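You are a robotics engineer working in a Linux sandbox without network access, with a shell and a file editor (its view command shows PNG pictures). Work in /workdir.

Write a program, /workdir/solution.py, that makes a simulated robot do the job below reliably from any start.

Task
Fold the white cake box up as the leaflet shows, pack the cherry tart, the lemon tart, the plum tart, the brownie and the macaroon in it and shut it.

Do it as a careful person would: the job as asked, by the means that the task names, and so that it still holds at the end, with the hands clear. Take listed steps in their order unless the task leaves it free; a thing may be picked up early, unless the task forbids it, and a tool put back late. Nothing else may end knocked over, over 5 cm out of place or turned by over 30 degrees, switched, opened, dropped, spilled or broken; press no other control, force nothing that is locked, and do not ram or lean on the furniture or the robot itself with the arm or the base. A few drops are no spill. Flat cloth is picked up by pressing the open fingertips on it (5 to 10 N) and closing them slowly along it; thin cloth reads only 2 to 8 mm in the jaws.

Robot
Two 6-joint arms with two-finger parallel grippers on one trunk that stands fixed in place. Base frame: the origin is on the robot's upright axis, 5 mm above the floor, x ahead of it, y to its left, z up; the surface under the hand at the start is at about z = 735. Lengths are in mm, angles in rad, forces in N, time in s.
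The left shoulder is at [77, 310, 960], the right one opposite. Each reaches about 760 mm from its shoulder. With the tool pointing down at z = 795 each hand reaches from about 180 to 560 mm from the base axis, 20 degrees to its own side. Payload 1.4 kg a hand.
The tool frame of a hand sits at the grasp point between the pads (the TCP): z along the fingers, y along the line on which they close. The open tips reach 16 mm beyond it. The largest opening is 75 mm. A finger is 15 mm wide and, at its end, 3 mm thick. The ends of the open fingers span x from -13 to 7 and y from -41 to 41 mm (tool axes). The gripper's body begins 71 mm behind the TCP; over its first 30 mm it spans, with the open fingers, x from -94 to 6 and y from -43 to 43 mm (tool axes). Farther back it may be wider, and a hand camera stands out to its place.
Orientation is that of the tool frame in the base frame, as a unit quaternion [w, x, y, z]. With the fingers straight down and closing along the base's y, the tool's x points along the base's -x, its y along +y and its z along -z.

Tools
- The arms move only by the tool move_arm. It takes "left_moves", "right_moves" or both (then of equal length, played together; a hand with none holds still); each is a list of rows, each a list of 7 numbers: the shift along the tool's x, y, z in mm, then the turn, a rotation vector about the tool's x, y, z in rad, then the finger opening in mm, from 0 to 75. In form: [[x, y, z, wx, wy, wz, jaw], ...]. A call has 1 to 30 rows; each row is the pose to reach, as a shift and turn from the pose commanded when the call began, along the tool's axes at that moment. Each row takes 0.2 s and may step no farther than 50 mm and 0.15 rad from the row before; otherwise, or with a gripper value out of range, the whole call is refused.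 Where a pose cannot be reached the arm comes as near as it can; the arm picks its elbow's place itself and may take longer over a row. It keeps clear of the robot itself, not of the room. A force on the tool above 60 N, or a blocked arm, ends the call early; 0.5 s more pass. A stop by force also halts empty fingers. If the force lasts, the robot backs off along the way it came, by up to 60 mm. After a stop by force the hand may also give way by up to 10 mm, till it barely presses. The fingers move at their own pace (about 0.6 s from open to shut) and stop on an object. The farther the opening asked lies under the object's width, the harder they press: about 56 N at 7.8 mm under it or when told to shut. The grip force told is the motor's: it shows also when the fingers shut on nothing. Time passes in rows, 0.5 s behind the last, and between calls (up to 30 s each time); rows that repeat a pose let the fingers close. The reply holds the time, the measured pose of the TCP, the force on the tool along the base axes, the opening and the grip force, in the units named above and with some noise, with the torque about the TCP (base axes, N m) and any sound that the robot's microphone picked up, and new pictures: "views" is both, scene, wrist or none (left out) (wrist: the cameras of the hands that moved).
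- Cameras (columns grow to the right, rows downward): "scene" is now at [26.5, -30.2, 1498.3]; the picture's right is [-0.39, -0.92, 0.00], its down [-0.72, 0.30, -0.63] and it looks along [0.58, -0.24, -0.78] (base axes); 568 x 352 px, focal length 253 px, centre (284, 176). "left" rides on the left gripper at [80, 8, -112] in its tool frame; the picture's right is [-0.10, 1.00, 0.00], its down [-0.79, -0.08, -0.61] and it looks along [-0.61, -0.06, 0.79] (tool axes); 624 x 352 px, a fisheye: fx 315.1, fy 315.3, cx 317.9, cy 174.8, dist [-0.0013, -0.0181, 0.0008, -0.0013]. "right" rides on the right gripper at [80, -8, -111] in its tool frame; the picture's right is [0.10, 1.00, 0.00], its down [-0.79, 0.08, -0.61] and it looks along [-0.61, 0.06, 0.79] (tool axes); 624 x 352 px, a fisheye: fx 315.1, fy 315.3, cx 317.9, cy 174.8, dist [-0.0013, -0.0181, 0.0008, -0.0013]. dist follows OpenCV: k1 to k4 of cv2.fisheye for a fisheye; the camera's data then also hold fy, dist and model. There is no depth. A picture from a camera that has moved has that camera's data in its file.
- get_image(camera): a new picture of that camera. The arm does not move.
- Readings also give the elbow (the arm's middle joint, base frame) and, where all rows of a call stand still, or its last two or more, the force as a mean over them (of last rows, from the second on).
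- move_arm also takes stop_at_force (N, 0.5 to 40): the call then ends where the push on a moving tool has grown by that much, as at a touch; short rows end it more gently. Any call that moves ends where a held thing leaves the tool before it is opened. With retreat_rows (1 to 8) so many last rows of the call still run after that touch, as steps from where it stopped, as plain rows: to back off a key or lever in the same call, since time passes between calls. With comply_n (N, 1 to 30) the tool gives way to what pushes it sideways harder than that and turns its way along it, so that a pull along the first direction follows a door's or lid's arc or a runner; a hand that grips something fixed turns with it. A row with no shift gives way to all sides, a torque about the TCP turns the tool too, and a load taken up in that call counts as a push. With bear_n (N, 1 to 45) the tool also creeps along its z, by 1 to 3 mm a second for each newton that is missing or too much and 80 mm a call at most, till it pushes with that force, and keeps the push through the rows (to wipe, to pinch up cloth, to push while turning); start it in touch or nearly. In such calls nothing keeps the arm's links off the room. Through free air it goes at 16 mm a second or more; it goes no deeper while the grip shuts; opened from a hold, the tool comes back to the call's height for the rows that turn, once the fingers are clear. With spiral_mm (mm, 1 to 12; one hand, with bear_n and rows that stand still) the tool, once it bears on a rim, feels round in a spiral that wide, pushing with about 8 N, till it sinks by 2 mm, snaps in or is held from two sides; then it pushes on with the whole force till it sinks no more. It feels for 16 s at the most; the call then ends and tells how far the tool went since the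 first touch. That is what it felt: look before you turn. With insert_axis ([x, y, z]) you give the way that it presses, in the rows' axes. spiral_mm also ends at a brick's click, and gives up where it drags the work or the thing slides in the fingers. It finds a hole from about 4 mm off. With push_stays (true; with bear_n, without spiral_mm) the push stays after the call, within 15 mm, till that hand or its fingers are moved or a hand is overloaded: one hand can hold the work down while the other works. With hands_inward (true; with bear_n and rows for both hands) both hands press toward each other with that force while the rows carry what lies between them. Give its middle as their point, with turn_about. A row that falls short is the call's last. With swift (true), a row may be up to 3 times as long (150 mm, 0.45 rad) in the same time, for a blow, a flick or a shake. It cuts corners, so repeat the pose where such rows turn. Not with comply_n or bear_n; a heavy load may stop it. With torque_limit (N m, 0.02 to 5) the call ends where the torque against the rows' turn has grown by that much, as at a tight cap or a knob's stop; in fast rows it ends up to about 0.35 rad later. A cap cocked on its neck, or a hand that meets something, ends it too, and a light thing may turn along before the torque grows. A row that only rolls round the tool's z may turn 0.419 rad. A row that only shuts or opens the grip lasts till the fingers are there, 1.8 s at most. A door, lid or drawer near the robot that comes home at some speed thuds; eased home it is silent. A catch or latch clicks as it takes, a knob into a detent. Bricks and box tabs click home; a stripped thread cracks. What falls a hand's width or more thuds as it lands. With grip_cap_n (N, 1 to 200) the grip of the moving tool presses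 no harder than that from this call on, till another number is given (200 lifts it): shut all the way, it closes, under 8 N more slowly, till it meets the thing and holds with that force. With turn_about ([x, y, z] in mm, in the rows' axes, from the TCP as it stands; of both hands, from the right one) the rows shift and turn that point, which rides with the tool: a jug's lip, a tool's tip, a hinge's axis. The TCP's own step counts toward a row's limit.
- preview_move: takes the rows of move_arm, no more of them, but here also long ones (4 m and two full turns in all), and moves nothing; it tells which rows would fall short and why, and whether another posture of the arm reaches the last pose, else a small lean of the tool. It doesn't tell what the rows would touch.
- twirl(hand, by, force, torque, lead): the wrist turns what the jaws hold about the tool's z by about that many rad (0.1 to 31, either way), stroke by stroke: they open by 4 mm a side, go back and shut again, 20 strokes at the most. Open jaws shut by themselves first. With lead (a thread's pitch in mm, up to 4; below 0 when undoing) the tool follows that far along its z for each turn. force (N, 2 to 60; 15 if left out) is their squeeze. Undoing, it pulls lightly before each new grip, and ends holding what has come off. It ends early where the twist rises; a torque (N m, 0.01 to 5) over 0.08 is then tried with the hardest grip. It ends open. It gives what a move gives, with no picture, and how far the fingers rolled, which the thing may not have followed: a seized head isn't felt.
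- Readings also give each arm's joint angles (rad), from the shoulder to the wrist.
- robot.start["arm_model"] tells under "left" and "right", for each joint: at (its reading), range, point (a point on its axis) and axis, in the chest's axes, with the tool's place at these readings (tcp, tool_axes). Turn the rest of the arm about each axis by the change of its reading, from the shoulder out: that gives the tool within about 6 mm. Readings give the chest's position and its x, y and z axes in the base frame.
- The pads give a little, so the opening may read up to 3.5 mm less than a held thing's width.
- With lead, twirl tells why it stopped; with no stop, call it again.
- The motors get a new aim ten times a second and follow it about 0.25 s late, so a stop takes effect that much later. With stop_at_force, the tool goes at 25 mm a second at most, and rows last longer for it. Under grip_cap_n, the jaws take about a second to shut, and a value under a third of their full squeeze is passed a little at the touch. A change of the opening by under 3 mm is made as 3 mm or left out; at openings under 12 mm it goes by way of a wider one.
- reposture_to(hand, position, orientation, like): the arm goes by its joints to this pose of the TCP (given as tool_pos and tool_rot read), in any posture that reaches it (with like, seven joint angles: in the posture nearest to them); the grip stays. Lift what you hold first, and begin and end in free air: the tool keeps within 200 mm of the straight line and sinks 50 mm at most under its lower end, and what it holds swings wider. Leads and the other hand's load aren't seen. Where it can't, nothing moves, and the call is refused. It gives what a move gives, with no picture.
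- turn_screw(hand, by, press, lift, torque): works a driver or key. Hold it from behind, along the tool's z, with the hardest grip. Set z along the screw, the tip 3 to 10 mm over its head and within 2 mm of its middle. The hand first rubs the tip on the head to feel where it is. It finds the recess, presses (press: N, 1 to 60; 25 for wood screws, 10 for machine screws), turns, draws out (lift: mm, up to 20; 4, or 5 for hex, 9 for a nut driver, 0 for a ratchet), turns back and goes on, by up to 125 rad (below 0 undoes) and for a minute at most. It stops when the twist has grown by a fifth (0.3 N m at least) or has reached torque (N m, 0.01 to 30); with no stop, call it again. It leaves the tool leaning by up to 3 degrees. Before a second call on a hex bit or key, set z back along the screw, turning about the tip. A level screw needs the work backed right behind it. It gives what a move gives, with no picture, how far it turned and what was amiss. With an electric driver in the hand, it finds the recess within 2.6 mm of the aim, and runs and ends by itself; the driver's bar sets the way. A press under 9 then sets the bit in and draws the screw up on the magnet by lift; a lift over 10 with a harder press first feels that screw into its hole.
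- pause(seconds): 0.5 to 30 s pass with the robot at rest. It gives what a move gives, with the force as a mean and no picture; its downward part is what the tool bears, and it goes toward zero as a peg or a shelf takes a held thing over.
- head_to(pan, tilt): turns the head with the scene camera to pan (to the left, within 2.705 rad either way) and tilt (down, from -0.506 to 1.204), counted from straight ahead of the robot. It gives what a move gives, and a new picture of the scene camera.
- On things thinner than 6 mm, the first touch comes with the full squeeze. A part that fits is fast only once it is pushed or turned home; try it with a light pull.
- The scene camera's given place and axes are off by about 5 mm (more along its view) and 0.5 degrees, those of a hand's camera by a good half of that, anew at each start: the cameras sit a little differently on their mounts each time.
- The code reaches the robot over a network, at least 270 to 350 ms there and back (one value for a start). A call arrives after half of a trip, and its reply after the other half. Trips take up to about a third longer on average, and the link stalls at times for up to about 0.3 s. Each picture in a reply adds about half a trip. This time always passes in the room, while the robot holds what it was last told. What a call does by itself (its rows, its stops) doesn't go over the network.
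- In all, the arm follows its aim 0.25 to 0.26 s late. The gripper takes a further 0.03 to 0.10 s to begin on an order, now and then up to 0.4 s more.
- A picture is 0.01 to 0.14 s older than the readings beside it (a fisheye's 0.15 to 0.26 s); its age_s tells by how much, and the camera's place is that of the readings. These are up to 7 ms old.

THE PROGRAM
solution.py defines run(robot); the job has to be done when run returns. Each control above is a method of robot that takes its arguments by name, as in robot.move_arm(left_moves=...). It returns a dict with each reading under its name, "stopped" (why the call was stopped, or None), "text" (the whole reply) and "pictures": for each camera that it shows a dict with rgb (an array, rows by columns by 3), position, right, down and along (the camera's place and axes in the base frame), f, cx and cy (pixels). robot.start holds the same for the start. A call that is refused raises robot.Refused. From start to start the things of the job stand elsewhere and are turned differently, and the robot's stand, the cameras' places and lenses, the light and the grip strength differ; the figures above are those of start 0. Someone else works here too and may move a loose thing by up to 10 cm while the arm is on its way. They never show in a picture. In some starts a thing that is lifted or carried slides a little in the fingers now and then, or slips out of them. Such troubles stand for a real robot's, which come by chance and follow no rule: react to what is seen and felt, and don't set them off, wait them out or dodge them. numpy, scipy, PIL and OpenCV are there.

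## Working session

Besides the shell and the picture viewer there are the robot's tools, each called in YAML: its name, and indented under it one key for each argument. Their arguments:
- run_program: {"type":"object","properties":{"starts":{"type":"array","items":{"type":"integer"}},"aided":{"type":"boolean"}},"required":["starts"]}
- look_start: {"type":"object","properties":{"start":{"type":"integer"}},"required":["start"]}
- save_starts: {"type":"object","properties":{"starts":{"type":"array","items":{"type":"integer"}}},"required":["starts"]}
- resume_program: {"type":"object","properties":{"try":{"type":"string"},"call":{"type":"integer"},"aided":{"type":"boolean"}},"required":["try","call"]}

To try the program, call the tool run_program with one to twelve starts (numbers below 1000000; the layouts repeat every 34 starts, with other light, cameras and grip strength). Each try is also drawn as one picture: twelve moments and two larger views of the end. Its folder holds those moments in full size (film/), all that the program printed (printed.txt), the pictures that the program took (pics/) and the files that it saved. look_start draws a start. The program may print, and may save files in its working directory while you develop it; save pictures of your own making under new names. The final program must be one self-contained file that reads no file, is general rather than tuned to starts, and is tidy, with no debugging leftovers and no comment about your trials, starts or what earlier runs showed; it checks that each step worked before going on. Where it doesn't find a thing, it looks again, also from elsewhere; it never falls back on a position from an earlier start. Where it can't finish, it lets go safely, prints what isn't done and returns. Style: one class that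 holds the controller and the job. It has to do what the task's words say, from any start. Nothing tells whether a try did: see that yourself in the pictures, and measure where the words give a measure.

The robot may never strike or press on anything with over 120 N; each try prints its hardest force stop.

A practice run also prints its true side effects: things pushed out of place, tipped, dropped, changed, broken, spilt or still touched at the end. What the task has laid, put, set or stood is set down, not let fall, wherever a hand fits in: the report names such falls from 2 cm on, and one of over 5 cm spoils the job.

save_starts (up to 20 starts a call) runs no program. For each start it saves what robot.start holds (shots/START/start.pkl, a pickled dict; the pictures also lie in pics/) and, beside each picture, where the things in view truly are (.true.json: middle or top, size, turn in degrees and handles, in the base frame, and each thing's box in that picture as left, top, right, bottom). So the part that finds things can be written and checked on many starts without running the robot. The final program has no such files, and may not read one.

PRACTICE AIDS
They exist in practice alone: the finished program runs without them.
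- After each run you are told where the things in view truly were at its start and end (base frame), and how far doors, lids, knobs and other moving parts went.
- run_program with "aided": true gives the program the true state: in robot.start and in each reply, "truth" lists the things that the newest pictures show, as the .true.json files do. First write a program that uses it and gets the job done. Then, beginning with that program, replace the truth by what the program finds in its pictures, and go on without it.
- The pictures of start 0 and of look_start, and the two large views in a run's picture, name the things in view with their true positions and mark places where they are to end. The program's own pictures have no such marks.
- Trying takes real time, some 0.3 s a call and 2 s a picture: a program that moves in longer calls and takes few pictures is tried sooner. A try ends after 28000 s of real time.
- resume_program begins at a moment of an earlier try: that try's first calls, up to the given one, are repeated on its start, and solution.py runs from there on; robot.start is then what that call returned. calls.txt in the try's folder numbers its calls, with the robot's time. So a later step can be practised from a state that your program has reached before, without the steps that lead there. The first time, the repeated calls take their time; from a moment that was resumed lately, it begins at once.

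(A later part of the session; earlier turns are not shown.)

run_program:
  starts: [13,17,20,21]
  aided: true

```text
start 13: the program ran to its end; ended at 48 s after 10 calls; force stops 0; side effects: cake box left side is still touched; picture: runs/052_start13/film.png
truly, at the start (base frame, mm): white cake box middle [376.0, -135.0, 747.0], turned -179.0 degrees; cherry tart middle [300.0, 186.0, 768.0], turned -110.0 degrees; white cake box inside top [376.0, -137.0, 748.0], turned -179.0 degrees; lemon tart middle [328.0, 261.0, 768.0], turned -73.0 degrees; plum tart middle [356.0, 336.0, 768.0], turned -36.0 degrees; brownie middle [383.0, 194.0, 769.0], turned -102.0 degrees; macaroon middle [414.0, 279.0, 770.0], turned -110.0 degrees; white cake box right front ear middle [258.0, -28.0, 747.0], turned to 0.0 degrees (shut 90.0, open 0.0); white cake box front wall middle [375.0, -28.0, 747.0], turned to -0.0 degrees (shut 90.0, open 0.0); white cake box wall top middle [374.0, -4.0, 747.0], turned to -0.0 degrees (shut 90.0, open 0.0); white cake box inner wall middle [374.0, 19.0, 747.0], turned to 0.0 degrees (shut 90.0, open 0.0); white cake box right side middle [259.0, -137.0, 747.0], turned to 0.0 degrees (shut 90.0, open 0.0); cooling board middle [363.0, 249.0, 751.0], turned -20.0 degrees; white cake box left front ear middle [492.0, -25.0, 747.0], turned to 0.0 degrees (shut 90.0, open 0.0); white cake box right back ear middle [260.0, -243.0, 747.0], turned to 0.0 degrees (shut 90.0, open 0.0); white cake box back wall middle [377.0, -243.0, 747.0], turned to -0.0 degrees (shut 90.0, open 0.0)
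truly, at the end (base frame, mm): white cake box middle [360.0, -139.0, 747.0], turned -179.0 degrees; cherry tart middle [300.0, 186.0, 768.0], turned -110.0 degrees; white cake box inside top [360.0, -140.0, 748.0], turned -179.0 degrees; lemon tart middle [328.0, 261.0, 768.0], turned -73.0 degrees; plum tart middle [356.0, 336.0, 768.0], turned -36.0 degrees; brownie middle [383.0, 194.0, 769.0], turned -102.0 degrees; macaroon middle [414.0, 279.0, 770.0], turned -110.0 degrees; white cake box left side middle [472.0, -137.0, 760.0], turned to 41.7 degrees (shut 90.0, open 0.0); white cake box left front ear middle [470.0, -28.0, 760.0], turned to 0.0 degrees (shut 90.0, open 0.0); white cake box left back ear middle [473.0, -244.0, 760.0], turned to 0.0 degrees (shut 90.0, open 0.0); white cake box front wall middle [358.0, -31.0, 747.0], turned to 0.0 degrees (shut 90.0, open 0.0); white cake box back wall middle [361.0, -246.0, 747.0], turned to -0.0 degrees (shut 90.0, open 0.0); white cake box wall top middle [358.0, -7.0, 747.0], turned to -0.0 degrees (shut 90.0, open 0.0); white cake box inner wall middle [358.0, 16.0, 747.0], turned to -0.0 degrees (shut 90.0, open 0.0); white cake box left lid wing middle [470.0, -349.0, 747.0], turned to 0.0 degrees (shut 90.0, open 0.0); white cake box right side middle [243.0, -140.0, 747.0], turned to 0.0 degrees (shut 90.0, open 0.0)
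truly, parts that move: white cake box right front ear turns from 90 (shut) to 0 (open) degrees: 0 at the start, 0 to 0 on the way, 0 at the end; white cake box front wall turns from 90 (shut) to 0 (open) degrees: -0 at the start, -0 to -0 on the way, 0 at the end; white cake box wall top turns from 90 (shut) to 0 (open) degrees: -0 at the start, -0 to -0 on the way, -0 at the end; white cake box inner wall turns from 90 (shut) to 0 (open) degrees: 0 at the start, 0 to 0 on the way, -0 at the end; white cake box right side turns from 90 (shut) to 0 (open) degrees: 0 at the start, 0 to 0 on the way, 0 at the end; white cake box left front ear turns from 90 (shut) to 0 (open) degrees: 0 at the start, 0 to 0 on the way, 0 at the end; white cake box right back ear turns from 90 (shut) to 0 (open) degrees: 0 at the start, 0 to 0 on the way, 0 at the end; white cake box back wall turns from 90 (shut) to 0 (open) degrees: -0 at the start, -0 to -0 on the way, -0 at the end
Stopped, since a move ended early (stopped in row 30 (right hand): the arm was blocked (hand on something outside); the commanded pose is now the measured one). Not done: fold the left side up, fold the right side up, fold the right back ear in, fold the left back ear in, fold the right front ear in, fold the left front ear in, crease the top of the front wall, fold the front wall up, roll the inner wall over, lock the tabs, fold the right wing in, fold the left wing in, fold the flap in, fold the back wall up.

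start 17: the program ran to its end; ended at 54 s after 14 calls; force stops 0; side effects: cake box left side is still touched; picture: runs/052_start17/film.png
truly, at the start (base frame, mm): white cake box middle [407.0, -139.0, 737.0], turned -177.0 degrees; cherry tart middle [449.0, 129.0, 758.0], turned -96.0 degrees; white cake box inside top [407.0, -141.0, 738.0], turned -177.0 degrees; lemon tart middle [458.0, 208.0, 758.0], turned -59.0 degrees; plum tart middle [467.0, 288.0, 758.0], turned -22.0 degrees; brownie middle [527.0, 156.0, 759.0], turned -88.0 degrees; macaroon middle [537.0, 245.0, 760.0], turned -96.0 degrees; white cake box right front ear middle [284.0, -37.0, 737.0], turned to 0.0 degrees (shut 90.0, open 0.0); white cake box right side middle [290.0, -146.0, 737.0], turned to 0.0 degrees (shut 90.0, open 0.0); white cake box front wall middle [401.0, -32.0, 737.0], turned to -0.0 degrees (shut 90.0, open 0.0); white cake box wall top middle [400.0, -9.0, 737.0], turned to -0.0 degrees (shut 90.0, open 0.0); white cake box inner wall middle [398.0, 15.0, 737.0], turned to 0.0 degrees (shut 90.0, open 0.0); white cake box right back ear middle [296.0, -252.0, 737.0], turned to 0.0 degrees (shut 90.0, open 0.0); white cake box back wall middle [413.0, -247.0, 737.0], turned to -0.0 degrees (shut 90.0, open 0.0); white cake box left front ear middle [518.0, -24.0, 737.0], turned to 0.0 degrees (shut 90.0, open 0.0); white cake box left side middle [524.0, -133.0, 737.0], turned to 0.0 degrees (shut 90.0, open 0.0)
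truly, at the end (base frame, mm): white cake box middle [380.0, -144.0, 737.0], turned -177.0 degrees; cherry tart middle [449.0, 129.0, 758.0], turned -96.0 degrees; white cake box inside top [380.0, -146.0, 738.0], turned -177.0 degrees; lemon tart middle [458.0, 208.0, 758.0], turned -59.0 degrees; plum tart middle [467.0, 288.0, 758.0], turned -22.0 degrees; brownie middle [527.0, 156.0, 759.0], turned -88.0 degrees; macaroon middle [537.0, 245.0, 760.0], turned -96.0 degrees; white cake box left side middle [494.0, -139.0, 748.0], turned to 33.3 degrees (shut 90.0, open 0.0); white cake box left front ear middle [489.0, -30.0, 748.0], turned to 0.0 degrees (shut 90.0, open 0.0); white cake box left back ear middle [499.0, -245.0, 748.0], turned to 0.0 degrees (shut 90.0, open 0.0); white cake box front wall middle [375.0, -37.0, 737.0], turned to 0.1 degrees (shut 90.0, open 0.0); white cake box back wall middle [385.0, -251.0, 737.0], turned to 0.0 degrees (shut 90.0, open 0.0); white cake box wall top middle [374.0, -13.0, 737.0], turned to -0.0 degrees (shut 90.0, open 0.0); white cake box inner wall middle [373.0, 10.0, 737.0], turned to -0.0 degrees (shut 90.0, open 0.0); white cake box left lid wing middle [498.0, -351.0, 737.0], turned to 0.0 degrees (shut 90.0, open 0.0); white cake box right side middle [263.0, -150.0, 737.0], turned to 0.1 degrees (shut 90.0, open 0.0)
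truly, parts that move: white cake box right front ear turns from 90 (shut) to 0 (open) degrees: 0 at the start, 0 to 0 on the way, 0 at the end; white cake box right side turns from 90 (shut) to 0 (open) degrees: 0 at the start, 0 to 0.1 on the way, 0.1 at the end; white cake box front wall turns from 90 (shut) to 0 (open) degrees: -0 at the start, -0 to 0.1 on the way, 0.1 at the end; white cake box wall top turns from 90 (shut) to 0 (open) degrees: -0 at the start, -0 to -0 on the way, -0 at the end; white cake box inner wall turns from 90 (shut) to 0 (open) degrees: 0 at the start, 0 to 0 on the way, -0 at the end; white cake box right back ear turns from 90 (shut) to 0 (open) degrees: 0 at the start, 0 to 0 on the way, 0 at the end; white cake box back wall turns from 90 (shut) to 0 (open) degrees: -0 at the start, -0 to -0 on the way, 0 at the end; white cake box left front ear turns from 90 (shut) to 0 (open) degrees: 0 at the start, 0 to 0 on the way, 0 at the end
Stopped, since a move ended early (stopped in row 30 (right hand): the arm was blocked (hand on something outside); the commanded pose is now the measured one). Not done: fold the left side up, fold the right side up, fold the right back ear in, fold the left back ear in, fold the right front ear in, fold the left front ear in, crease the top of the front wall, fold the front wall up, roll the inner wall over, lock the tabs, fold the right wing in, fold the left wing in, fold the flap in, fold the back wall up.

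start 20: the program ran to its end; ended at 105 s after 31 calls; force stops 0; side effects: none; picture: runs/052_start20/film.png
truly, at the start (base frame, mm): white cake box middle [417.0, -49.0, 747.0], turned -174.0 degrees; cherry tart middle [408.0, 350.0, 768.0], turned 107.0 degrees; white cake box inside top [418.0, -50.0, 749.0], turned -174.0 degrees; lemon tart middle [430.0, 273.0, 768.0], turned 144.0 degrees; plum tart middle [453.0, 196.0, 768.0], turned -179.0 degrees; brownie middle [346.0, 294.0, 770.0], turned 115.0 degrees; macaroon middle [372.0, 208.0, 770.0], turned 107.0 degrees; white cake box right front ear middle [290.0, 47.0, 747.0], turned to 0.0 degrees (shut 90.0, open 0.0); white cake box right side middle [301.0, -61.0, 747.0], turned to 0.0 degrees (shut 90.0, open 0.0); white cake box front wall middle [406.0, 58.0, 747.0], turned to -0.0 degrees (shut 90.0, open 0.0); white cake box wall top middle [404.0, 82.0, 747.0], turned to -0.0 degrees (shut 90.0, open 0.0); white cake box right back ear middle [312.0, -167.0, 747.0], turned to 0.0 degrees (shut 90.0, open 0.0); cooling board middle [395.0, 262.0, 752.0], turned -163.0 degrees; white cake box inner wall middle [401.0, 105.0, 747.0], turned to 0.0 degrees (shut 90.0, open 0.0); white cake box back wall middle [429.0, -155.0, 747.0], turned to -0.0 degrees (shut 90.0, open 0.0); white cake box left front ear middle [522.0, 72.0, 747.0], turned to 0.0 degrees (shut 90.0, open 0.0)
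truly, at the end (base frame, mm): white cake box middle [426.0, -52.0, 747.0], turned -175.0 degrees; cherry tart middle [408.0, 350.0, 768.0], turned 107.0 degrees; white cake box inside top [426.0, -53.0, 749.0], turned -175.0 degrees; lemon tart middle [430.0, 273.0, 768.0], turned 144.0 degrees; plum tart middle [453.0, 196.0, 768.0], turned -179.0 degrees; brownie middle [346.0, 294.0, 770.0], turned 115.0 degrees; macaroon middle [372.0, 208.0, 770.0], turned 107.0 degrees; white cake box left side middle [542.0, -41.0, 747.0], turned to 0.0 degrees (shut 90.0, open 0.0); white cake box left back ear middle [552.0, -147.0, 747.0], turned to 0.1 degrees (shut 90.0, open 0.0); white cake box left front ear middle [532.0, 67.0, 747.0], turned to 0.1 degrees (shut 90.0, open 0.0); white cake box back wall middle [435.0, -159.0, 747.0], turned to 0.0 degrees (shut 90.0, open 0.0); white cake box front wall middle [416.0, 55.0, 747.0], turned to 0.1 degrees (shut 90.0, open 0.0); white cake box wall top middle [414.0, 79.0, 747.0], turned to -0.0 degrees (shut 90.0, open 0.0); white cake box inner wall middle [411.0, 102.0, 747.0], turned to -0.0 degrees (shut 90.0, open 0.0); box leaflet middle [739.0, 24.0, 878.0], turned -73.0 degrees; white cake box left lid wing middle [552.0, -253.0, 747.0], turned to 0.0 degrees (shut 90.0, open 0.0)
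truly, parts that move: white cake box right front ear turns from 90 (shut) to 0 (open) degrees: 0 at the start, 0 to 0 on the way, 0 at the end; white cake box right side turns from 90 (shut) to 0 (open) degrees: 0 at the start, 0 to 0 on the way, 0 at the end; white cake box front wall turns from 90 (shut) to 0 (open) degrees: -0 at the start, -0 to 0.1 on the way, 0.1 at the end; white cake box wall top turns from 90 (shut) to 0 (open) degrees: -0 at the start, -0 to -0 on the way, -0 at the end; white cake box right back ear turns from 90 (shut) to 0 (open) degrees: 0 at the start, 0 to 0 on the way, 0 at the end; white cake box inner wall turns from 90 (shut) to 0 (open) degrees: 0 at the start, 0 to 0 on the way, -0 at the end; white cake box back wall turns from 90 (shut) to 0 (open) degrees: -0 at the start, -0 to -0 on the way, 0 at the end; white cake box left front ear turns from 90 (shut) to 0 (open) degrees: 0 at the start, 0 to 0.1 on the way, 0.1 at the end
Stopped, since a flap springs back too far. Not done: fold the left side up, fold the right side up, fold the right back ear in, fold the left back ear in, fold the right front ear in, fold the left front ear in, crease the top of the front wall, fold the front wall up, roll the inner wall over, lock the tabs, fold the right wing in, fold the left wing in, fold the flap in, fold the back wall up.

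start 21: the program ran to its end; ended at 125 s after 35 calls; force stops 1, the hardest at 60 N; side effects: cake box is still touched; picture: runs/052_start21/film.png
truly, at the start (base frame, mm): white cake box middle [526.0, -194.0, 732.0], turned 161.0 degrees; cherry tart middle [592.0, 184.0, 754.0], turned 26.0 degrees; white cake box inside top [525.0, -195.0, 734.0], turned 161.0 degrees; lemon tart middle [519.0, 151.0, 754.0], turned 63.0 degrees; plum tart middle [447.0, 117.0, 754.0], turned 100.0 degrees; brownie middle [528.0, 237.0, 755.0], turned 34.0 degrees; macaroon middle [446.0, 199.0, 755.0], turned 26.0 degrees; white cake box right side middle [415.0, -155.0, 732.0], turned to 0.0 degrees (shut 90.0, open 0.0); white cake box right front ear middle [451.0, -52.0, 732.0], turned to 0.0 degrees (shut 90.0, open 0.0); cooling board middle [503.0, 184.0, 737.0], turned 116.0 degrees; white cake box right back ear middle [380.0, -256.0, 732.0], turned to 0.0 degrees (shut 90.0, open 0.0); white cake box front wall middle [561.0, -92.0, 732.0], turned to -0.0 degrees (shut 90.0, open 0.0); white cake box wall top middle [569.0, -70.0, 732.0], turned to -0.0 degrees (shut 90.0, open 0.0); white cake box inner wall middle [576.0, -48.0, 732.0], turned to 0.0 degrees (shut 90.0, open 0.0); white cake box back wall middle [490.0, -295.0, 732.0], turned to -0.0 degrees (shut 90.0, open 0.0); white cake box right lid wing middle [354.0, -358.0, 732.0], turned to 0.0 degrees (shut 90.0, open 0.0)
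truly, at the end (base frame, mm): white cake box middle [386.0, -132.0, 732.0], turned -175.0 degrees; cherry tart middle [592.0, 184.0, 754.0], turned 26.0 degrees; white cake box inside top [387.0, -134.0, 734.0], turned -175.0 degrees; lemon tart middle [519.0, 151.0, 754.0], turned 63.0 degrees; plum tart middle [447.0, 117.0, 754.0], turned 100.0 degrees; brownie middle [528.0, 237.0, 755.0], turned 34.0 degrees; macaroon middle [446.0, 199.0, 755.0], turned 26.0 degrees; white cake box left side middle [498.0, -123.0, 746.0], turned to 40.4 degrees (shut 90.0, open 0.0); white cake box left back ear middle [506.0, -230.0, 746.0], turned to 0.1 degrees (shut 90.0, open 0.0); white cake box left front ear middle [489.0, -15.0, 746.0], turned to 0.0 degrees (shut 90.0, open 0.0); white cake box back wall middle [395.0, -239.0, 733.0], turned to 0.1 degrees (shut 90.0, open 0.0); white cake box front wall middle [378.0, -25.0, 733.0], turned to 0.1 degrees (shut 90.0, open 0.0); white cake box wall top middle [376.0, -2.0, 733.0], turned to -0.0 degrees (shut 90.0, open 0.0); white cake box inner wall middle [374.0, 22.0, 733.0], turned to -0.0 degrees (shut 90.0, open 0.0); white cake box right side middle [286.0, -140.0, 753.0], turned to 78.0 degrees (shut 90.0, open 0.0); white cake box left lid wing middle [511.0, -335.0, 733.0], turned to 0.0 degrees (shut 90.0, open 0.0)
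truly, parts that move: white cake box right side turns from 90 (shut) to 0 (open) degrees: 0 at the start, 0 to 140.3 on the way, 78 at the end; white cake box right front ear turns from 90 (shut) to 0 (open) degrees: 0 at the start, -12.6 to 1 on the way, 1 at the end; white cake box right back ear turns from 90 (shut) to 0 (open) degrees: 0 at the start, -12.6 to 1 on the way, 1 at the end; white cake box front wall turns from 90 (shut) to 0 (open) degrees: -0 at the start, -0 to 0.1 on the way, 0.1 at the end; white cake box wall top turns from 90 (shut) to 0 (open) degrees: -0 at the start, -0 to -0 on the way, -0 at the end; white cake box inner wall turns from 90 (shut) to 0 (open) degrees: 0 at the start, 0 to 0 on the way, -0 at the end; white cake box back wall turns from 90 (shut) to 0 (open) degrees: -0 at the start, -0 to 0.2 on the way, 0.1 at the end; white cake box right lid wing turns from 90 (shut) to 0 (open) degrees: 0 at the start, 0 to 0 on the way, 0 at the end
Stopped, since a move ended early (stopped in row 27 (right hand): the force on the tool passed its limit at 60 N (the readings are from after the stop); the commanded pose is now the measured one). Not done: fold the left side up, fold the right back ear in, fold the left back ear in, fold the right front ear in, fold the left front ear in, crease the top of the front wall, fold the front wall up, roll the inner wall over, lock the tabs, fold the right wing in, fold the left wing in, fold the flap in, fold the back wall up.
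```

```bash
cd /workdir; for n in 13 17 20 21; do echo == $n; cut -c1-170 runs/052_start$n/notes.txt; done
```

```text
== 13
  3   tips right True [-0.  -1.5  2.2]
  3   see 0.97 moved [-6.6  2.  -0.2]  ERR box[-3.9 -5.6 -4.3] -0.9 t0
  4   see 0.97   ERR box[-3.1 -6.1 -3.5] -0.8 t0
  4 FOLD THE LEFT SIDE UP r+1/0/0 room 28 cpu 0
  6   see 0.97   ERR box[-2.7 -6.5 -2.7] -0.8 t0
  8   bend sideL plan 58 jaw 50 w 58 g 10.4
  9   see 0.98 sideL=25   ERR box[-2.7 -6.5 -2.4] 0.1 t0
 10 !! stopped stopped in row 30 (right hand): the arm was blocked (hand on something outside); the commanded pose is now the measured one bend
 10 EXC Trouble('a move ended early (stopped in row 30 (right hand): the arm was blocked (hand on something outside); the commanded pose is now the measured one)') ['work
 10 END t 48 cpu 3
== 17
  3   tips right True [ 2.5 -0.  -2.2]
  3   see 0.98 moved [-9.3  2.   0. ]  ERR box[-15.1   1.9  -0.6] -0.3 t0
  4   see 0.99   ERR box[-15.4   1.4   0.1] -0.3 t0
  4 FOLD THE LEFT SIDE UP r+1/0/0 room 58 cpu 0
  6   see 0.98   ERR box[-15.7   0.3   0.6] -0.4 t0
 12   bend sideL plan 58 jaw 50 w 57 g 10.9
 13   see 0.98 sideL=23   ERR box[-15.6   0.2   0.6] -0.5 t0
 14 !! stopped stopped in row 30 (right hand): the arm was blocked (hand on something outside); the commanded pose is now the measured one bend
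 14 EXC Trouble('a move ended early (stopped in row 30 (right hand): the arm was blocked (hand on something outside); the commanded pose is now the measured one)') ['work
 14 END t 54 cpu 3
== 20
  3   tips right True [ 4.3 -1.2 -2.1]
  3   see 0.98 moved [-14.2   3.2   0. ] 
  4 FOLD THE LEFT SIDE UP r+1/0/-12 room 22 cpu 0
  6   see 0.97   ERR box[-4.6 -0.1 -2.5] -0.0 t0
 11   bend sideL plan 58 jaw 50 w 50 g 0.0
 12   see 0.98 sideL=0   ERR box[-5.4 -0.5 -2.6] -0.1 t0
 14   bend sideL plan 58 jaw 50 w 50 g 0.1
 15   see 0.97 sideL=0   ERR box[-5.9  0.  -2.7] -0.2 t0
 17   bend sideL plan 58 jaw 50 w 50 g 0.0
 18   see 0.96 sideL=0   ERR box[-5.5 -0.2 -2.7] -0.3 t0
 22   bend sideL plan 58 jaw 50 w 49 g 0.0
 23   see 0.97 sideL=-0   ERR box[-5.6 -0.1 -2.7] 0.6 t0
 27   bend sideL plan 58 jaw 50 w 50 g 0.0
 28   see 0.97 sideL=0   ERR box[-5.1 -0.6 -2.6] 0.4 t0
 30   bend sideL plan 58 jaw 50 w 50 g 0.1
 31   see 0.98 sideL=0   ERR box[-5.9 -0.1 -2.5] 0.3 t0
 31 EXC Trouble('a flap springs back too far') ['work:1447', 'fold_flap:1044']
 31 END t 104 cpu 6
== 21
  3   tips right True [-1.  -2.9  2.5]
  3   see 0.98 moved [11.4  1.2 -0.1]  ERR box[8.7 4.  7.6] -0.2 t0
  4   see 0.97   ERR box[9.1 1.7 7.6] -0.0 t0
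  4 FOLD THE RIGHT SIDE UP r+1/-50/22 room 17 cpu 0
  5   see 0.97   ERR box[11.2  1.9  0.8] 0.0 t0
  7   bend sideR plan 58 jaw 50 w 56 g 9.7
  8   see 0.94 sideR=24   ERR box[11.9  2.7 -0.5] 0.1 t0
 10   bend sideR plan 163 jaw 10 w 43 g 9.2
 11   see 0.87 sideR=50   ERR box[11.9  3.3 -2.1] 0.1 t0
 13   bend sideR plan 163 jaw 13 w 21 g 7.7
 14   see 0.92 sideR=78   ERR box[11.3  2.4 -1.3] 0.1 t0
 14 SLIDE [ 536.3 -189.6  161.1] -> [ 415. -125.  185.]
 14   grip (sideR r+1/0/0) 15 of 15
 15   see 0.92   ERR box[10.9  2.4 -1.5] 0.2 t0
 18   see 0.86   ERR box[10.9  1.5 -2.7] 0.6 t0
 18 FOLD THE LEFT SIDE UP r+1/0/0 room 36 cpu 5
 20   see 0.89   ERR box[12.6  1.5 -2.4] 0.9 t0
 27   bend sideL plan 58 jaw 50 w 49 g 0.1
 28   see 0.91 sideL=2   ERR box[13.1  1.8 -2.3] 0.7 t0
 33   bend sideL plan 60 jaw 50 w 57 g 10.2
 34   see 0.90 sideL=23   ERR box[12.3  1.7 -2.2] 0.7 t0
 35 !! stopped stopped in row 27 (right hand): the force on the tool passed its limit at 60 N (the readings are from after the stop); the commanded pose is now the measur
 35 EXC Trouble('a move ended early (stopped in row 27 (right hand): the force on the tool passed its limit at 60 N (the readings are from after the stop); the commanded 
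 35 END t 125 cpu 11
```

```bash
cd /workdir; for n in 5 12 14 15; do echo == $n; cut -c1-150 runs/051_start$n/notes.txt | head -24; done; ls runs/052_start13 runs/052_start13/film; cat runs/052_start13/calls.txt | cut -c1-200
```

```text
== 5
  3   tips right True [-0.5 -1.5  2.1]
  3   see 0.98 moved [-5.6  2.3  0. ]  ERR box[ 3.9  5.5 -4.4] 0.3 t0
  4   see 0.98   ERR box[ 3.3  5.4 -4.2] 0.3 t0
  4 FOLD THE RIGHT SIDE UP r-1/-25/0 room 21 cpu 0
  8   bend sideR plan 58 jaw 50 w 57 g 9.6
  9   see 0.96 sideR=26  
 11   bend sideR plan 163 jaw 11 w 45 g 10.0
 12   see 0.92 sideR=48   ERR box[ 3.2  4.7 -3.7] 0.4 t0
 14   bend sideR plan 163 jaw 13 w 21 g 12.0
 15   see 0.81 sideR=79  
 15 FOLD THE LEFT SIDE UP r-1/50/-12 room 19 cpu 0
 22   bend sideL plan 58 jaw 50 w 52 g 0.2
 23   see 0.87 sideL=0  
 25   bend sideL plan 58 jaw 50 w 49 g 0.0
 26   see 0.86 sideL=6   ERR box[ 2.8  3.2 -4.7] 0.2 t0
 30   bend sideL plan 65 jaw 48 w 55 g 10.7
 31   see 0.87 sideL=29   ERR box[ 3.4  3.2 -5.4] 0.2 t0
 33   bend sideL plan 163 jaw 11 w 22 g 8.1
 34   see 0.80 sideL=77   ERR box[ 3.6  2.3 -5.5] 0.2 t0
 34 SLIDE [ 431.6 -169.7  199.2] -> [ 430. -275.  161.]
 34   grip (sideR r+1/0/0) 17 of 17
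 35   see 0.78   ERR box[ 1.8  4.  -5.4] 0.1 t0
 38   see 0.85   ERR box[ 2.1  4.6 -5.5] -0.4 t0
 38 FOLD THE BACK EARS IN ((front l+1/0/20 70 -35) (r+1/0/20 r+1/0/20)) room 29 cpu 14
== 12
  3   tips right True [ 0.7 -0.6  0.8]
  3   see 0.97 moved [-6.6 -1.8  0.2] 
  4 FOLD THE RIGHT SIDE UP r+1/-25/0 room 42 cpu 0
  8   bend sideR plan 58 jaw 50 w 57 g 12.4
  9   see 0.94 sideR=25  
 11   bend sideR plan 163 jaw 11 w 43 g 9.8
 12   see 0.83 sideR=49  
 14   bend sideR plan 163 jaw 13 w 22 g 9.5
 15   see 0.83 sideR=79  
 15 FOLD THE LEFT SIDE UP r-1/25/12 room 29 cpu 0
 16   see 0.70  
 18   bend sideL plan 58 jaw 50 w 58 g 9.6
 19   see 0.68 sideL=25  
 21   bend sideL plan 163 jaw 11 w 44 g 8.1
 22   see 0.67 sideL=47  
 24   bend sideL plan 163 jaw 13 w 22 g 11.0
 25   see 0.65 sideL=76  
 27   bend sideL plan 163 jaw 13 w 23 g 8.9
 28   see 0.65 sideL=81  
 28 FOLD THE BACK EARS IN ((front l+1/0/20 70 -35) (r+1/0/20 r-1/0/20)) room 19 cpu 0
 31   tips left True [-1.6  1.2  0.6]
 37   see 0.78 sideR=80 bearR=5 moved [20.2 -5.2  5.8] 
 40   see 0.77 sideR=80 bearR=8 moved [16.9 -1.5  5.4] 
 43   see 0.76 sideR=80 bearR=11 moved [13.4 -0.2  3.9] 
== 14
  3   tips right True [-3.2 -4.   0.5]
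  3   see 0.95 moved [-7.6  4.5 -0.6]  ERR box[-8.3  4.2 -5.4] -0.0 t0
  4   see 0.96   ERR box[-8.4  4.2 -4.5] 0.3 t0
  4 FOLD THE RIGHT SIDE UP r+1/50/-12 room 25 cpu 0
  5   see 0.98 moved [-3.8  0.5  0. ]  ERR box[-12.3   4.8  -3.5] 0.3 t0
  9   bend sideR plan 58 jaw 50 w 56 g 7.8
 10   see 0.97 sideR=27   ERR box[-12.4   4.4  -3.3] 0.3 t0
 12   bend sideR plan 163 jaw 11 w 43 g 9.6
 13   see 0.90 sideR=49   ERR box[-12.5   4.1  -3.3] 0.7 t0
 15   bend sideR plan 163 jaw 13 w 21 g 9.7
 16   see 0.83 sideR=78   ERR box[-11.5   4.2  -3.2] 0.1 t0
 16 SLIDE [ 379.5 -278.8  165.2] -> [ 355. -200.  177.]
 16   grip (sideR r+1/0/0) 13 of 13
 17   see 0.81   ERR box[-11.9   3.2  -3.3] -0.2 t0
 20   see 0.79   ERR box[-14.9   4.5  -3.4] 0.8 t0
 20 FOLD THE LEFT SIDE UP r-1/0/0 room 20 cpu 5
 21   see 0.76   ERR box[-14.    3.3  -3.4] 0.7 t0
 23   bend sideL plan 58 jaw 50 w 57 g 7.9
 24   see 0.74 sideL=26   ERR box[-12.7   3.7  -3.6] 0.7 t0
 26   bend sideL plan 163 jaw 11 w 44 g 9.4
 27   see 0.75 sideL=45 moved [-7.1  0.   0.6]  ERR box[-13.8   3.7  -4.1] 0.3 t0
 29   bend sideL plan 163 jaw 13 w 24 g 8.3
 30   see 0.75 sideL=78   ERR box[-13.    3.3  -3.9] 0.6 t0
 30 EXC Trouble('the arms do not reach') ['work:1435', 'make_room:1493', 'make_room:1400']
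== 15
  3   tips right True [ 3.9 -1.8 -0.6]
  3   see 0.93   ERR box[-11.7   3.5  -6.1] -0.1 t0
  4   see 0.88   ERR box[-10.8   4.   -4.4] -0.0 t0
  4 FOLD THE RIGHT SIDE UP r+1/50/0 room 29 cpu 0
  5   see 0.93   ERR box[-12.3   3.7  -4.8] -0.1 t0
  9   bend sideR plan 58 jaw 50 w 48 g 0.2
 10   see 0.94 sideR=5   ERR box[-12.8   3.1  -4.8] 0.1 t0
 14   bend sideR plan 64 jaw 49 w 50 g 6.6
 15   see 0.93 sideR=25   ERR box[-12.6   3.5  -4.8] -0.3 t0
 17   bend sideR plan 163 jaw 11 w 12 g 6.4
 18   see 0.78 sideR=75   ERR box[-12.4   2.5  -4.9] -0.3 t0
 20   bend sideR plan 163 jaw 13 w 14 g 7.1
 21   see 0.81 sideR=81   ERR box[-12.5   2.6  -5. ] -0.3 t0
 21 FOLD THE LEFT SIDE UP r-1/50/0 room 24 cpu 0
 22   see 0.79   ERR box[-14.    2.4  -4.6] -0.2 t0
 26   bend sideL plan 58 jaw 50 w 49 g 0.0
 27   see 0.80 sideL=-1   ERR box[-14.    2.3  -4.4] -0.3 t0
 31   bend sideL plan 57 jaw 50 w 50 g 0.2
 32   see 0.80 sideL=2   ERR box[-14.1   2.5  -4.3] -0.3 t0
 35   bend sideL plan 60 jaw 50 w 52 g 7.7
 36   see 0.80 sideL=25   ERR box[-14.6   2.6  -4.2] -0.4 t0
 38   bend sideL plan 163 jaw 10 w 12 g 8.5
 39   see 0.71 sideL=76   ERR box[-14.2   2.6  -4.3] -0.4 t0
 41   bend sideL plan 163 jaw 13 w 14 g 7.2
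runs/052_start13:
calls.txt
film
film.png
log.pkl
notes.txt
pics
printed.txt
solution.py

runs/052_start13/film:
00_0s.png
01_5s.png
02_7s.png
03_13s.png
04_19s.png
05_26s.png
06_26s.png
07_29s.png
08_36s.png
09_40s.png
10_48s.png
11_48s.png
1 5.4 s move_arm
2 6.9 s head_to
3 13.2 s move_arm
4 18.5 s move_arm
5 26.0 s move_arm
6 29.5 s move_arm
7 32.6 s move_arm
8 36.3 s move_arm
9 40.2 s move_arm
10 48.3 s move_arm
```

```bash
cd /workdir; cat > dev/jt.py <<'E'
"""jt.py run call [step]: the commanded joints/rows of a call and what was read after"""
import sys; sys.path.insert(0,'/workdir/dev')
from ov import *
run=runs(sys.argv[1].replace('_','_start'))[0]; L=load(run); n=int(sys.argv[2]); s,r,e=at(L,n); pre=e['pre']
np.set_printoptions(precision=2)
for h in S.HANDS:
    rows=e['args'].get(h+'_moves')
    if not rows: continue
    T=s.forward(h,pre['aim'][h])[0]; x=s.x.copy(); s.x[S.OFFSETS[h]]=0; s.x[S.SLACK[h]]=0
    for i,w in list(enumerate(rows))[::int(sys.argv[3]) if len(sys.argv)>3 else 2]:
        M=T@S.pose(S.rotation(w[3:6]),w[:3]); print(i+1,s.solve(h,M,.2),M[:3,3].round(),round(w[6]))
    s.x=x
    print('read',s.joints(h),r[h+'_tool_pos'],'F',r[h+'_ft_force'],'M',r[h+'_moment'],'w',r[h+'_gripper_width'],'offs',x[S.OFFSETS[h]])
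print(r['text'][:300])
E
python3 dev/jt.py 052_13 10; python3 dev/jt.py 052_13 8 3;  python3 dev/jt.py 051_12 21 3
```

```text
1 [0.28 0.74 1.45 0.93 1.57 1.89] [ 482. -135.  820.] 75
3 [0.28 0.81 1.5  0.82 1.56 1.88] [ 480. -135.  782.] 75
5 [0.28 0.86 1.52 0.75 1.56 1.88] [ 479. -135.  759.] 75
7 [0.28 0.93 1.55 0.73 1.66 1.88] [ 460. -158.  716.] 75
9 [0.28 0.96 1.61 0.7  1.71 1.88] [ 440. -171.  694.] 60
11 [0.28 0.97 1.6  0.71 1.71 1.88] [ 440. -172.  692.] 60
13 [0.29 0.9  1.72 0.64 1.73 1.88] [ 424. -175.  697.] 58
15 [0.31 0.79 1.94 0.51 1.75 1.88] [ 390. -181.  701.] 55
17 [0.33 0.7  2.13 0.38 1.76 1.87] [ 356. -188.  700.] 50
19 [0.36 0.65 2.31 0.23 1.78 1.86] [ 323. -195.  694.] 44
21 [0.37 0.64 2.4  0.14 1.79 1.86] [ 303. -199.  688.] 35
23 [0.38 0.65 2.42 0.13 1.79 1.86] [ 293. -202.  684.] 24
25 [0.38 0.65 2.44 0.13 1.79 1.86] [ 285. -204.  682.] 15
27 [0.39 0.66 2.45 0.12 1.79 1.87] [ 280. -204.  680.] 10
29 [0.39 0.66 2.46 0.12 1.78 1.87] [ 275. -205.  679.] 10
read [ 0.39  0.53  2.36 -0.41  1.8   1.94] [461.3, -133.8, 779.9] F [-3.4, -2.1, 4.9] M [0.02, -0.13, -0.04] w 38.4 offs [-0.01  0.01 -0.    0.02  0.02 -0.04]
t: 48.3
left_tool_pos: [249.2, 480.7, 999.8]
left_tool_rot: [-0.004, 0.002, 1.0, 0.003]
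left_ft_force: [-0.7, 1.0, 0.5]
left_moment: [-0.01, -0.02, -0.01]
left_gripper_width: 75.1
left_grasp_force: 0.1
left_joint angles: [-0.653, 0.091, 0.0, 1.653, 1.401, 1.581, -0.656]
left_elbow: [95.2, 327.0, 122
1 [0.27 1.02 1.51 0.77 1.7  1.88] [ 449. -171.  690.] 59
4 [0.27 1.02 1.5  0.77 1.7  1.87] [ 452. -172.  688.] 59
7 [0.29 0.87 1.77 0.61 1.73 1.88] [ 417. -176.  698.] 58
10 [0.33 0.72 2.09 0.4  1.76 1.87] [ 365. -186.  700.] 55
13 [0.36 0.64 2.37 0.16 1.79 1.84] [ 317. -197.  691.] 50
read [ 0.36  0.53  2.27 -0.17  1.75  1.89] [454.3, -137.5, 771.1] F [4.2, 1.2, 20.5] M [0.05, 0.21, 0.07] w 57.5 offs [-0.01  0.01 -0.    0.01  0.02 -0.04]
t: 36.3
left_tool_pos: [249.4, 480.8, 999.8]
left_tool_rot: [-0.003, 0.002, 1.0, 0.003]
left_ft_force: [1.8, 1.0, 1.0]
left_moment: [-0.04, 0.04, -0.04]
left_gripper_width: 75.1
left_grasp_force: 0.1
left_joint angles: [-0.653, 0.091, 0.0, 1.653, 1.4, 1.581, -0.656]
left_elbow: [95.2, 327.0, 1222.8]
1 [ 0.46  0.86  2.05  0.2   1.65 -0.85] [ 359. -202.  670.] 11
4 [ 0.46  0.86  2.05  0.21  1.65 -0.85] [ 360. -202.  670.] 11
7 [ 0.46  0.86  2.05  0.21  1.65 -0.85] [ 361. -201.  670.] 11
read [ 0.45  0.72  1.96 -0.13  1.83 -0.93] [510.1, -170.6, 764.7] F [3.1, -1.5, 22.8] M [-0.06, -0.42, 0.02] w 44.0 offs [-0.   -0.   -0.    0.02 -0.01  0.05]
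t: 86.4
left_tool_pos: [249.4, 479.0, 999.8]
left_tool_rot: [-0.003, 0.002, 1.0, -0.001]
left_ft_force: [-0.5, -1.4, -0.7]
left_moment: [0.03, 0.0, 0.05]
left_gripper_width: 75.0
left_grasp_force: 0.1
left_joint angles: [-0.653, 0.089, 0.0, 1.655, 1.401, 1.573, -0.656]
left_elbow: [95.1, 325.9, 1223
```

View /workdir/runs/052_start13/film.png

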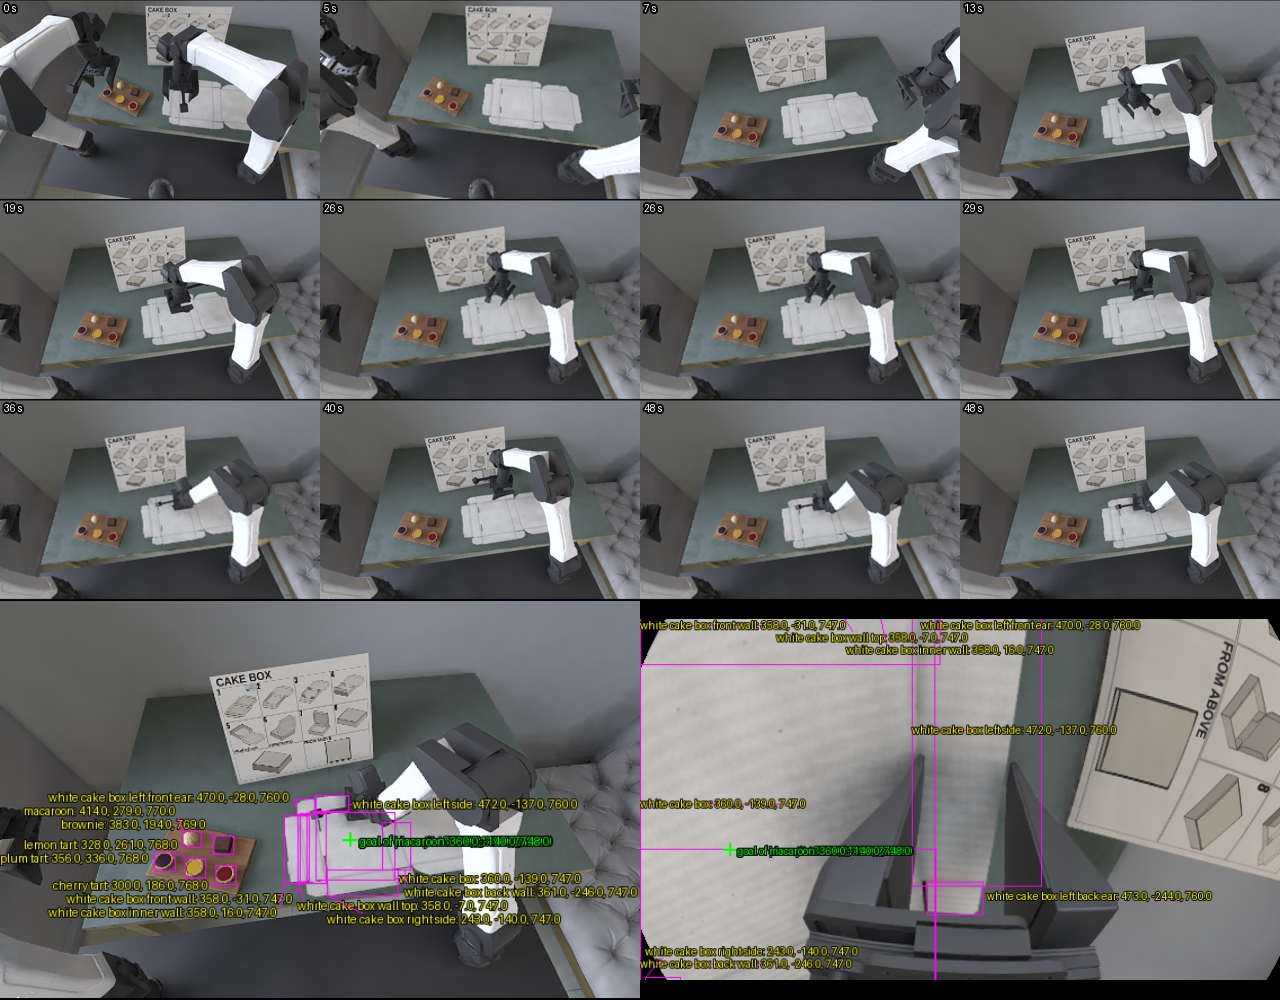

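```bash
cd /workdir; cat > dev/an6.py <<'E'
"""fingertip places at the ends of the calls of strokes"""
import sys; sys.path.insert(0,'/workdir/dev')
from ov import *
import re
for run in [r for a in sys.argv[1:] for r in runs(a.replace('_','_start'))]:
    L=load(run); notes=open(f'/workdir/runs/{run}/notes.txt').read().splitlines(); print('==',run)
    bends=[(int(l.split()[0]),l.split()[2]) for l in notes if ' bend ' in l]+[(999,'sideL')]
    for k,r,e in L:
        if not e or not re.search('bend|balance',e.get('tag','')) or 'unbend' in e['tag']: continue
        n=e['n']; s,r,e=at(L,n); name=[b for m,b in bends if m>=n][0]; h='left' if 'left_moves' in e['args'] else 'right'
        C=s.crease(name); M=S.inverse(C)@s.tool(h); G=S.inverse(C)@s.goal[h].pose; w=r[h+'_gripper_width']
        tips=lambda M,w: sorted([S.apply(M,(.5,k*w/2,16))[1:] for k in(1,-1)],key=lambda p:p[0])
        a,b=tips(M,w); ga,gb=tips(G,s.goal[h].jaw); F=C[:3,:3].T@r[h+'_ft_force']; m=1000*C[:3,0]@r[h+'_moment']
        ang=lambda a,b:np.degrees(np.arctan2(*(b-a)[::-1]))
        print(n,name,f'{s.angle(name):.0f}',e['tag'].split('/')[-1][:4],'in',a,'out',b,f'tilt {ang(a,b):.1f}/{ang(ga,gb):.1f} goal in {ga[0]:.0f} w {w:.0f} F',F[1:],f'off {m/75/max(F[2],10):.2f}')
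E
python3 dev/an6.py 052_20 052_17 052_21 | cut -c1-150
```

```text
== 052_start20
5 sideL -0 hove in [-67.4  68.4] out [-17.4  77.3] tilt 10.1/9.3 goal in -70 w 75 F [-6.6 -0.1] off 0.07
6 sideL -0 hove in [-23.4  65.7] out [51.5 66.6] tilt 0.7/0.0 goal in -26 w 75 F [2.5 0.9] off 0.01
7 sideL -0 bend in [-28.7  -3.9] out [45.8 -7.1] tilt -2.4/-3.0 goal in -27 w 75 F [-5.6 24.8] off 0.18
8 sideL -0 bala in [-30.1  -5.6] out [44.7 -8.6] tilt -2.3/-2.6 goal in -27 w 75 F [ 1.5 25.7] off -0.51
9 sideL -0 bala in [-29.4  -5.5] out [44.7 -9.1] tilt -2.8/-3.0 goal in -27 w 74 F [-4.7 27. ] off 0.20
10 sideL -0 bala in [-29.4  -5.6] out [44.7 -8.8] tilt -2.5/-2.8 goal in -27 w 74 F [-0.3 26.7] off -0.01
11 sideL -0 bend in [-36.1  -7.4] out [ 7.1 17.3] tilt 29.7/32.0 goal in -24 w 50 F [ 5.3 22. ] off -0.21
13 sideL 0 bend in [-28.1  -4.3] out [46.4 -7.3] tilt -2.3/-3.0 goal in -27 w 75 F [-5.8 26.5] off 0.11
14 sideL 0 bend in [-35.1  -6.3] out [ 8.6 19. ] tilt 30.1/32.0 goal in -24 w 50 F [ 5.8 20.9] off -0.19
16 sideL 0 bend in [-30.7  -5.5] out [43.4 -8.9] tilt -2.7/-3.0 goal in -27 w 74 F [-2. 25.] off -0.07
17 sideL 0 bend in [-36.8  -7.9] out [ 7.2 16.9] tilt 29.4/32.0 goal in -24 w 50 F [ 5.4 21.9] off -0.26
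19 sideL 0 bend in [-29.5  -5.3] out [45.  -8.5] tilt -2.5/-3.0 goal in -27 w 75 F [-1.6 24.1] off -0.30
20 sideL 0 bala in [-28.4  -5.2] out [45.6 -8.6] tilt -2.7/-3.4 goal in -27 w 74 F [-7.2 26. ] off 0.31
21 sideL 0 bala in [-29.7  -5.8] out [44.4 -9. ] tilt -2.5/-3.1 goal in -27 w 74 F [-0.1 26.3] off -0.09
22 sideL 0 bend in [-35.9  -7.9] out [ 6.6 16.1] tilt 29.4/32.0 goal in -24 w 49 F [ 5.4 21.6] off -0.24
24 sideL -0 bend in [-30.   -5.6] out [44.  -8.7] tilt -2.4/-3.0 goal in -27 w 74 F [ 2.2 24.9] off -0.40
25 sideL -0 bala in [-29.1  -4.9] out [44.7 -8.8] tilt -3.0/-3.6 goal in -27 w 74 F [-4.4 24.9] off 0.30
26 sideL -0 bala in [-28.9  -4.9] out [45.2 -8. ] tilt -2.4/-3.3 goal in -27 w 74 F [-3.2 26. ] off -0.13
27 sideL -0 bend in [-35.   -6.9] out [ 8.6 18.4] tilt 30.1/32.0 goal in -24 w 50 F [ 6.  21.9] off -0.20
29 sideL 0 bend in [-27.8  -4.8] out [46.7 -7.8] tilt -2.3/-3.0 goal in -27 w 75 F [-6.  25.7] off 0.04
30 sideL 0 bend in [-36.5  -7.8] out [ 7.4 17.2] tilt 29.6/32.0 goal in -24 w 50 F [ 6.3 22.5] off -0.22
== 052_start17
5 sideL 0 hove in [-66.2  75.7] out [-11.5  76.2] tilt 0.6/-0.0 goal in -68 w 75 F [-4.1  0.7] off -0.00
6 sideL 0 hove in [-26.7  64.2] out [48.2 64.1] tilt -0.1/0.0 goal in -27 w 75 F [0.2 0.4] off 0.02
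7 sideL 0 bend in [-25.9  -4.4] out [48.5 -7.6] tilt -2.5/-3.0 goal in -27 w 74 F [ 0.1 23.7] off -0.55
8 sideL 0 bala in [-25.2  -3.9] out [49.1 -8.2] tilt -3.2/-3.9 goal in -27 w 74 F [-6.9 26.3] off 0.30
9 sideL 0 bala in [-25.4  -4. ] out [48.9 -7.9] tilt -3.0/-3.6 goal in -27 w 74 F [-6.3 25.5] off 0.28
10 sideL 0 bala in [-25.6  -4.2] out [48.8 -8. ] tilt -2.9/-3.2 goal in -27 w 74 F [-1.7 25. ] off 0.28
11 sideL 0 bala in [-26.9  -5.1] out [47.6 -8.6] tilt -2.6/-2.9 goal in -27 w 74 F [ 1.1 23.7] off -0.00
12 sideL 0 bend in [-34.3  -6.3] out [15.  22.3] tilt 30.1/32.0 goal in -24 w 57 F [ 6.9 20.4] off -0.23
14 sideL 23 bend in [-23.9   6.9] out [ 5.2 28.7] tilt 36.9/36.9 goal in -13 w 36 F [-1.8  4.1] off 0.15
== 052_start21
5 sideR -0 hove in [-25.2  64.1] out [49.8 63.9] tilt -0.1/0.0 goal in -25 w 75 F [-1.8 -0.4] off -0.00
6 sideR -0 bend in [-16.8  -1.3] out [57.6 -1.5] tilt -0.2/-3.0 goal in -27 w 74 F [-3.5 24.6] off -0.14
7 sideR -0 bend in [-23.5   3.4] out [23.5 33.8] tilt 32.8/32.0 goal in -25 w 56 F [ 2.6 27.2] off -0.31
9 sideR 24 bend in [-30.    3.4] out [ 5.2 28.7] tilt 35.7/32.0 goal in -32 w 43 F [-2.5 30.8] off 0.07
10 sideR 24 bend in [-29.9   3.4] out [ 5.2 28.6] tilt 35.7/32.0 goal in -32 w 43 F [ 1.6 30.3] off 0.06
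12 sideR 50 bend in [-35.8   2.9] out [-18.2  14.2] tilt 32.7/32.0 goal in -38 w 21 F [ 3.  28.6] off -0.14
13 sideR 50 bend in [-35.7   3. ] out [-18.2  14.2] tilt 32.7/32.0 goal in -38 w 21 F [ 2.4 28.3] off -0.13
19 sideL -0 hove in [-72.7  67.8] out [-8.3 67.7] tilt -0.1/0.0 goal in -72 w 75 F [-3.9  1.2] off -0.07
20 sideL 0 hove in [-30.7  62.2] out [44.3 62. ] tilt -0.2/0.0 goal in -29 w 75 F [-2.7 -0.5] off -0.00
21 sideL 0 bend in [-28.7   1.5] out [45.2 -2.1] tilt -2.8/-3.0 goal in -27 w 74 F [-7.  26.7] off 0.53
22 sideL 0 bala in [-29.6   0.8] out [45.3 -1.8] tilt -1.9/-1.9 goal in -27 w 75 F [-0.5 27.1] off -0.46
23 sideL 0 bala in [-29.1   1.1] out [45.8 -1.8] tilt -2.2/-2.3 goal in -27 w 75 F [-3.2 27.3] off -0.44
24 sideL 0 bala in [-28.7   1. ] out [46.1 -2.2] tilt -2.5/-2.6 goal in -27 w 75 F [-8.5 27.4] off 0.34
25 sideL 0 bala in [-27.9   0.9] out [46.3 -2.3] tilt -2.5/-2.4 goal in -27 w 74 F [-8.7 27.2] off 0.50
26 sideL 0 bala in [-28.3   1. ] out [46.6 -2.1] tilt -2.3/-2.2 goal in -27 w 75 F [-0.3 26.8] off -0.45
27 sideL 0 bend in [-34.9  -4.9] out [ 7.9 19.7] tilt 29.8/32.0 goal in -24 w 49 F [ 1.2 22.8] off -0.11
29 sideL 2 bend in [-26.8   0.7] out [47.1 -2.7] tilt -2.6/-3.0 goal in -27 w 74 F [-9.  26.7] off 0.57
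30 sideL 2 bala in [-27.7   0.5] out [47.3 -1.3] tilt -1.4/-1.9 goal in -27 w 75 F [ 1.4 26.3] off -0.46
31 sideL 2 bala in [-27.3   0.3] out [47.7 -2.2] tilt -1.9/-2.3 goal in -27 w 75 F [-1.3 27.6] off -0.42
32 sideL 2 bala in [-27.    0.2] out [47.7 -2.9] tilt -2.4/-2.6 goal in -27 w 75 F [-5.  28.4] off -0.12
33 sideL 2 bend in [-34.1  -5.8] out [14.9 23. ] tilt 30.4/32.0 goal in -24 w 57 F [ 2.9 21.8] off -0.06
35 sideL 23 bend in [-26.2   4.2] out [ 6.6 27.8] tilt 35.8/35.8 goal in -14 w 40 F [-1.   4.2] off 0.12
```

```bash
cd /workdir; cat > dev/exp1.py <<'E'
def exp(s):
    h='right'; st=Stance(h,1,0,-12); name='sideL'
    at=partial(s.astride,s.crease(name),st,27)
    def rep(tag,r): s.say(tag,'w',r['right_gripper_width'],'g',r['right_grasp_force'],r['right_ft_force'],s.truth['sideL']['now'],s.truth['white cake box']['centre'])
    rep('now',s.move(right=[s.goal[h]],views='wrist'))
    rep('shut',s.move(right=[at(-2.8,68,press=PRESS)._replace(jaw=59.)]*4,grip=13,views='wrist'))
    for t,j,a in s.stroke(41,27,0,163)[1:4]: rep(f'tilt {t:.0f} {j:.0f} {a:.0f}',s.move(right=[at(t,j,press=PRESS)._replace(jaw=j-9)],speed=45,grip=13,views='wrist'))
E
dev/mk.sh dev/exp1.py runs/052_start20 10
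```

```text
(no output)
```

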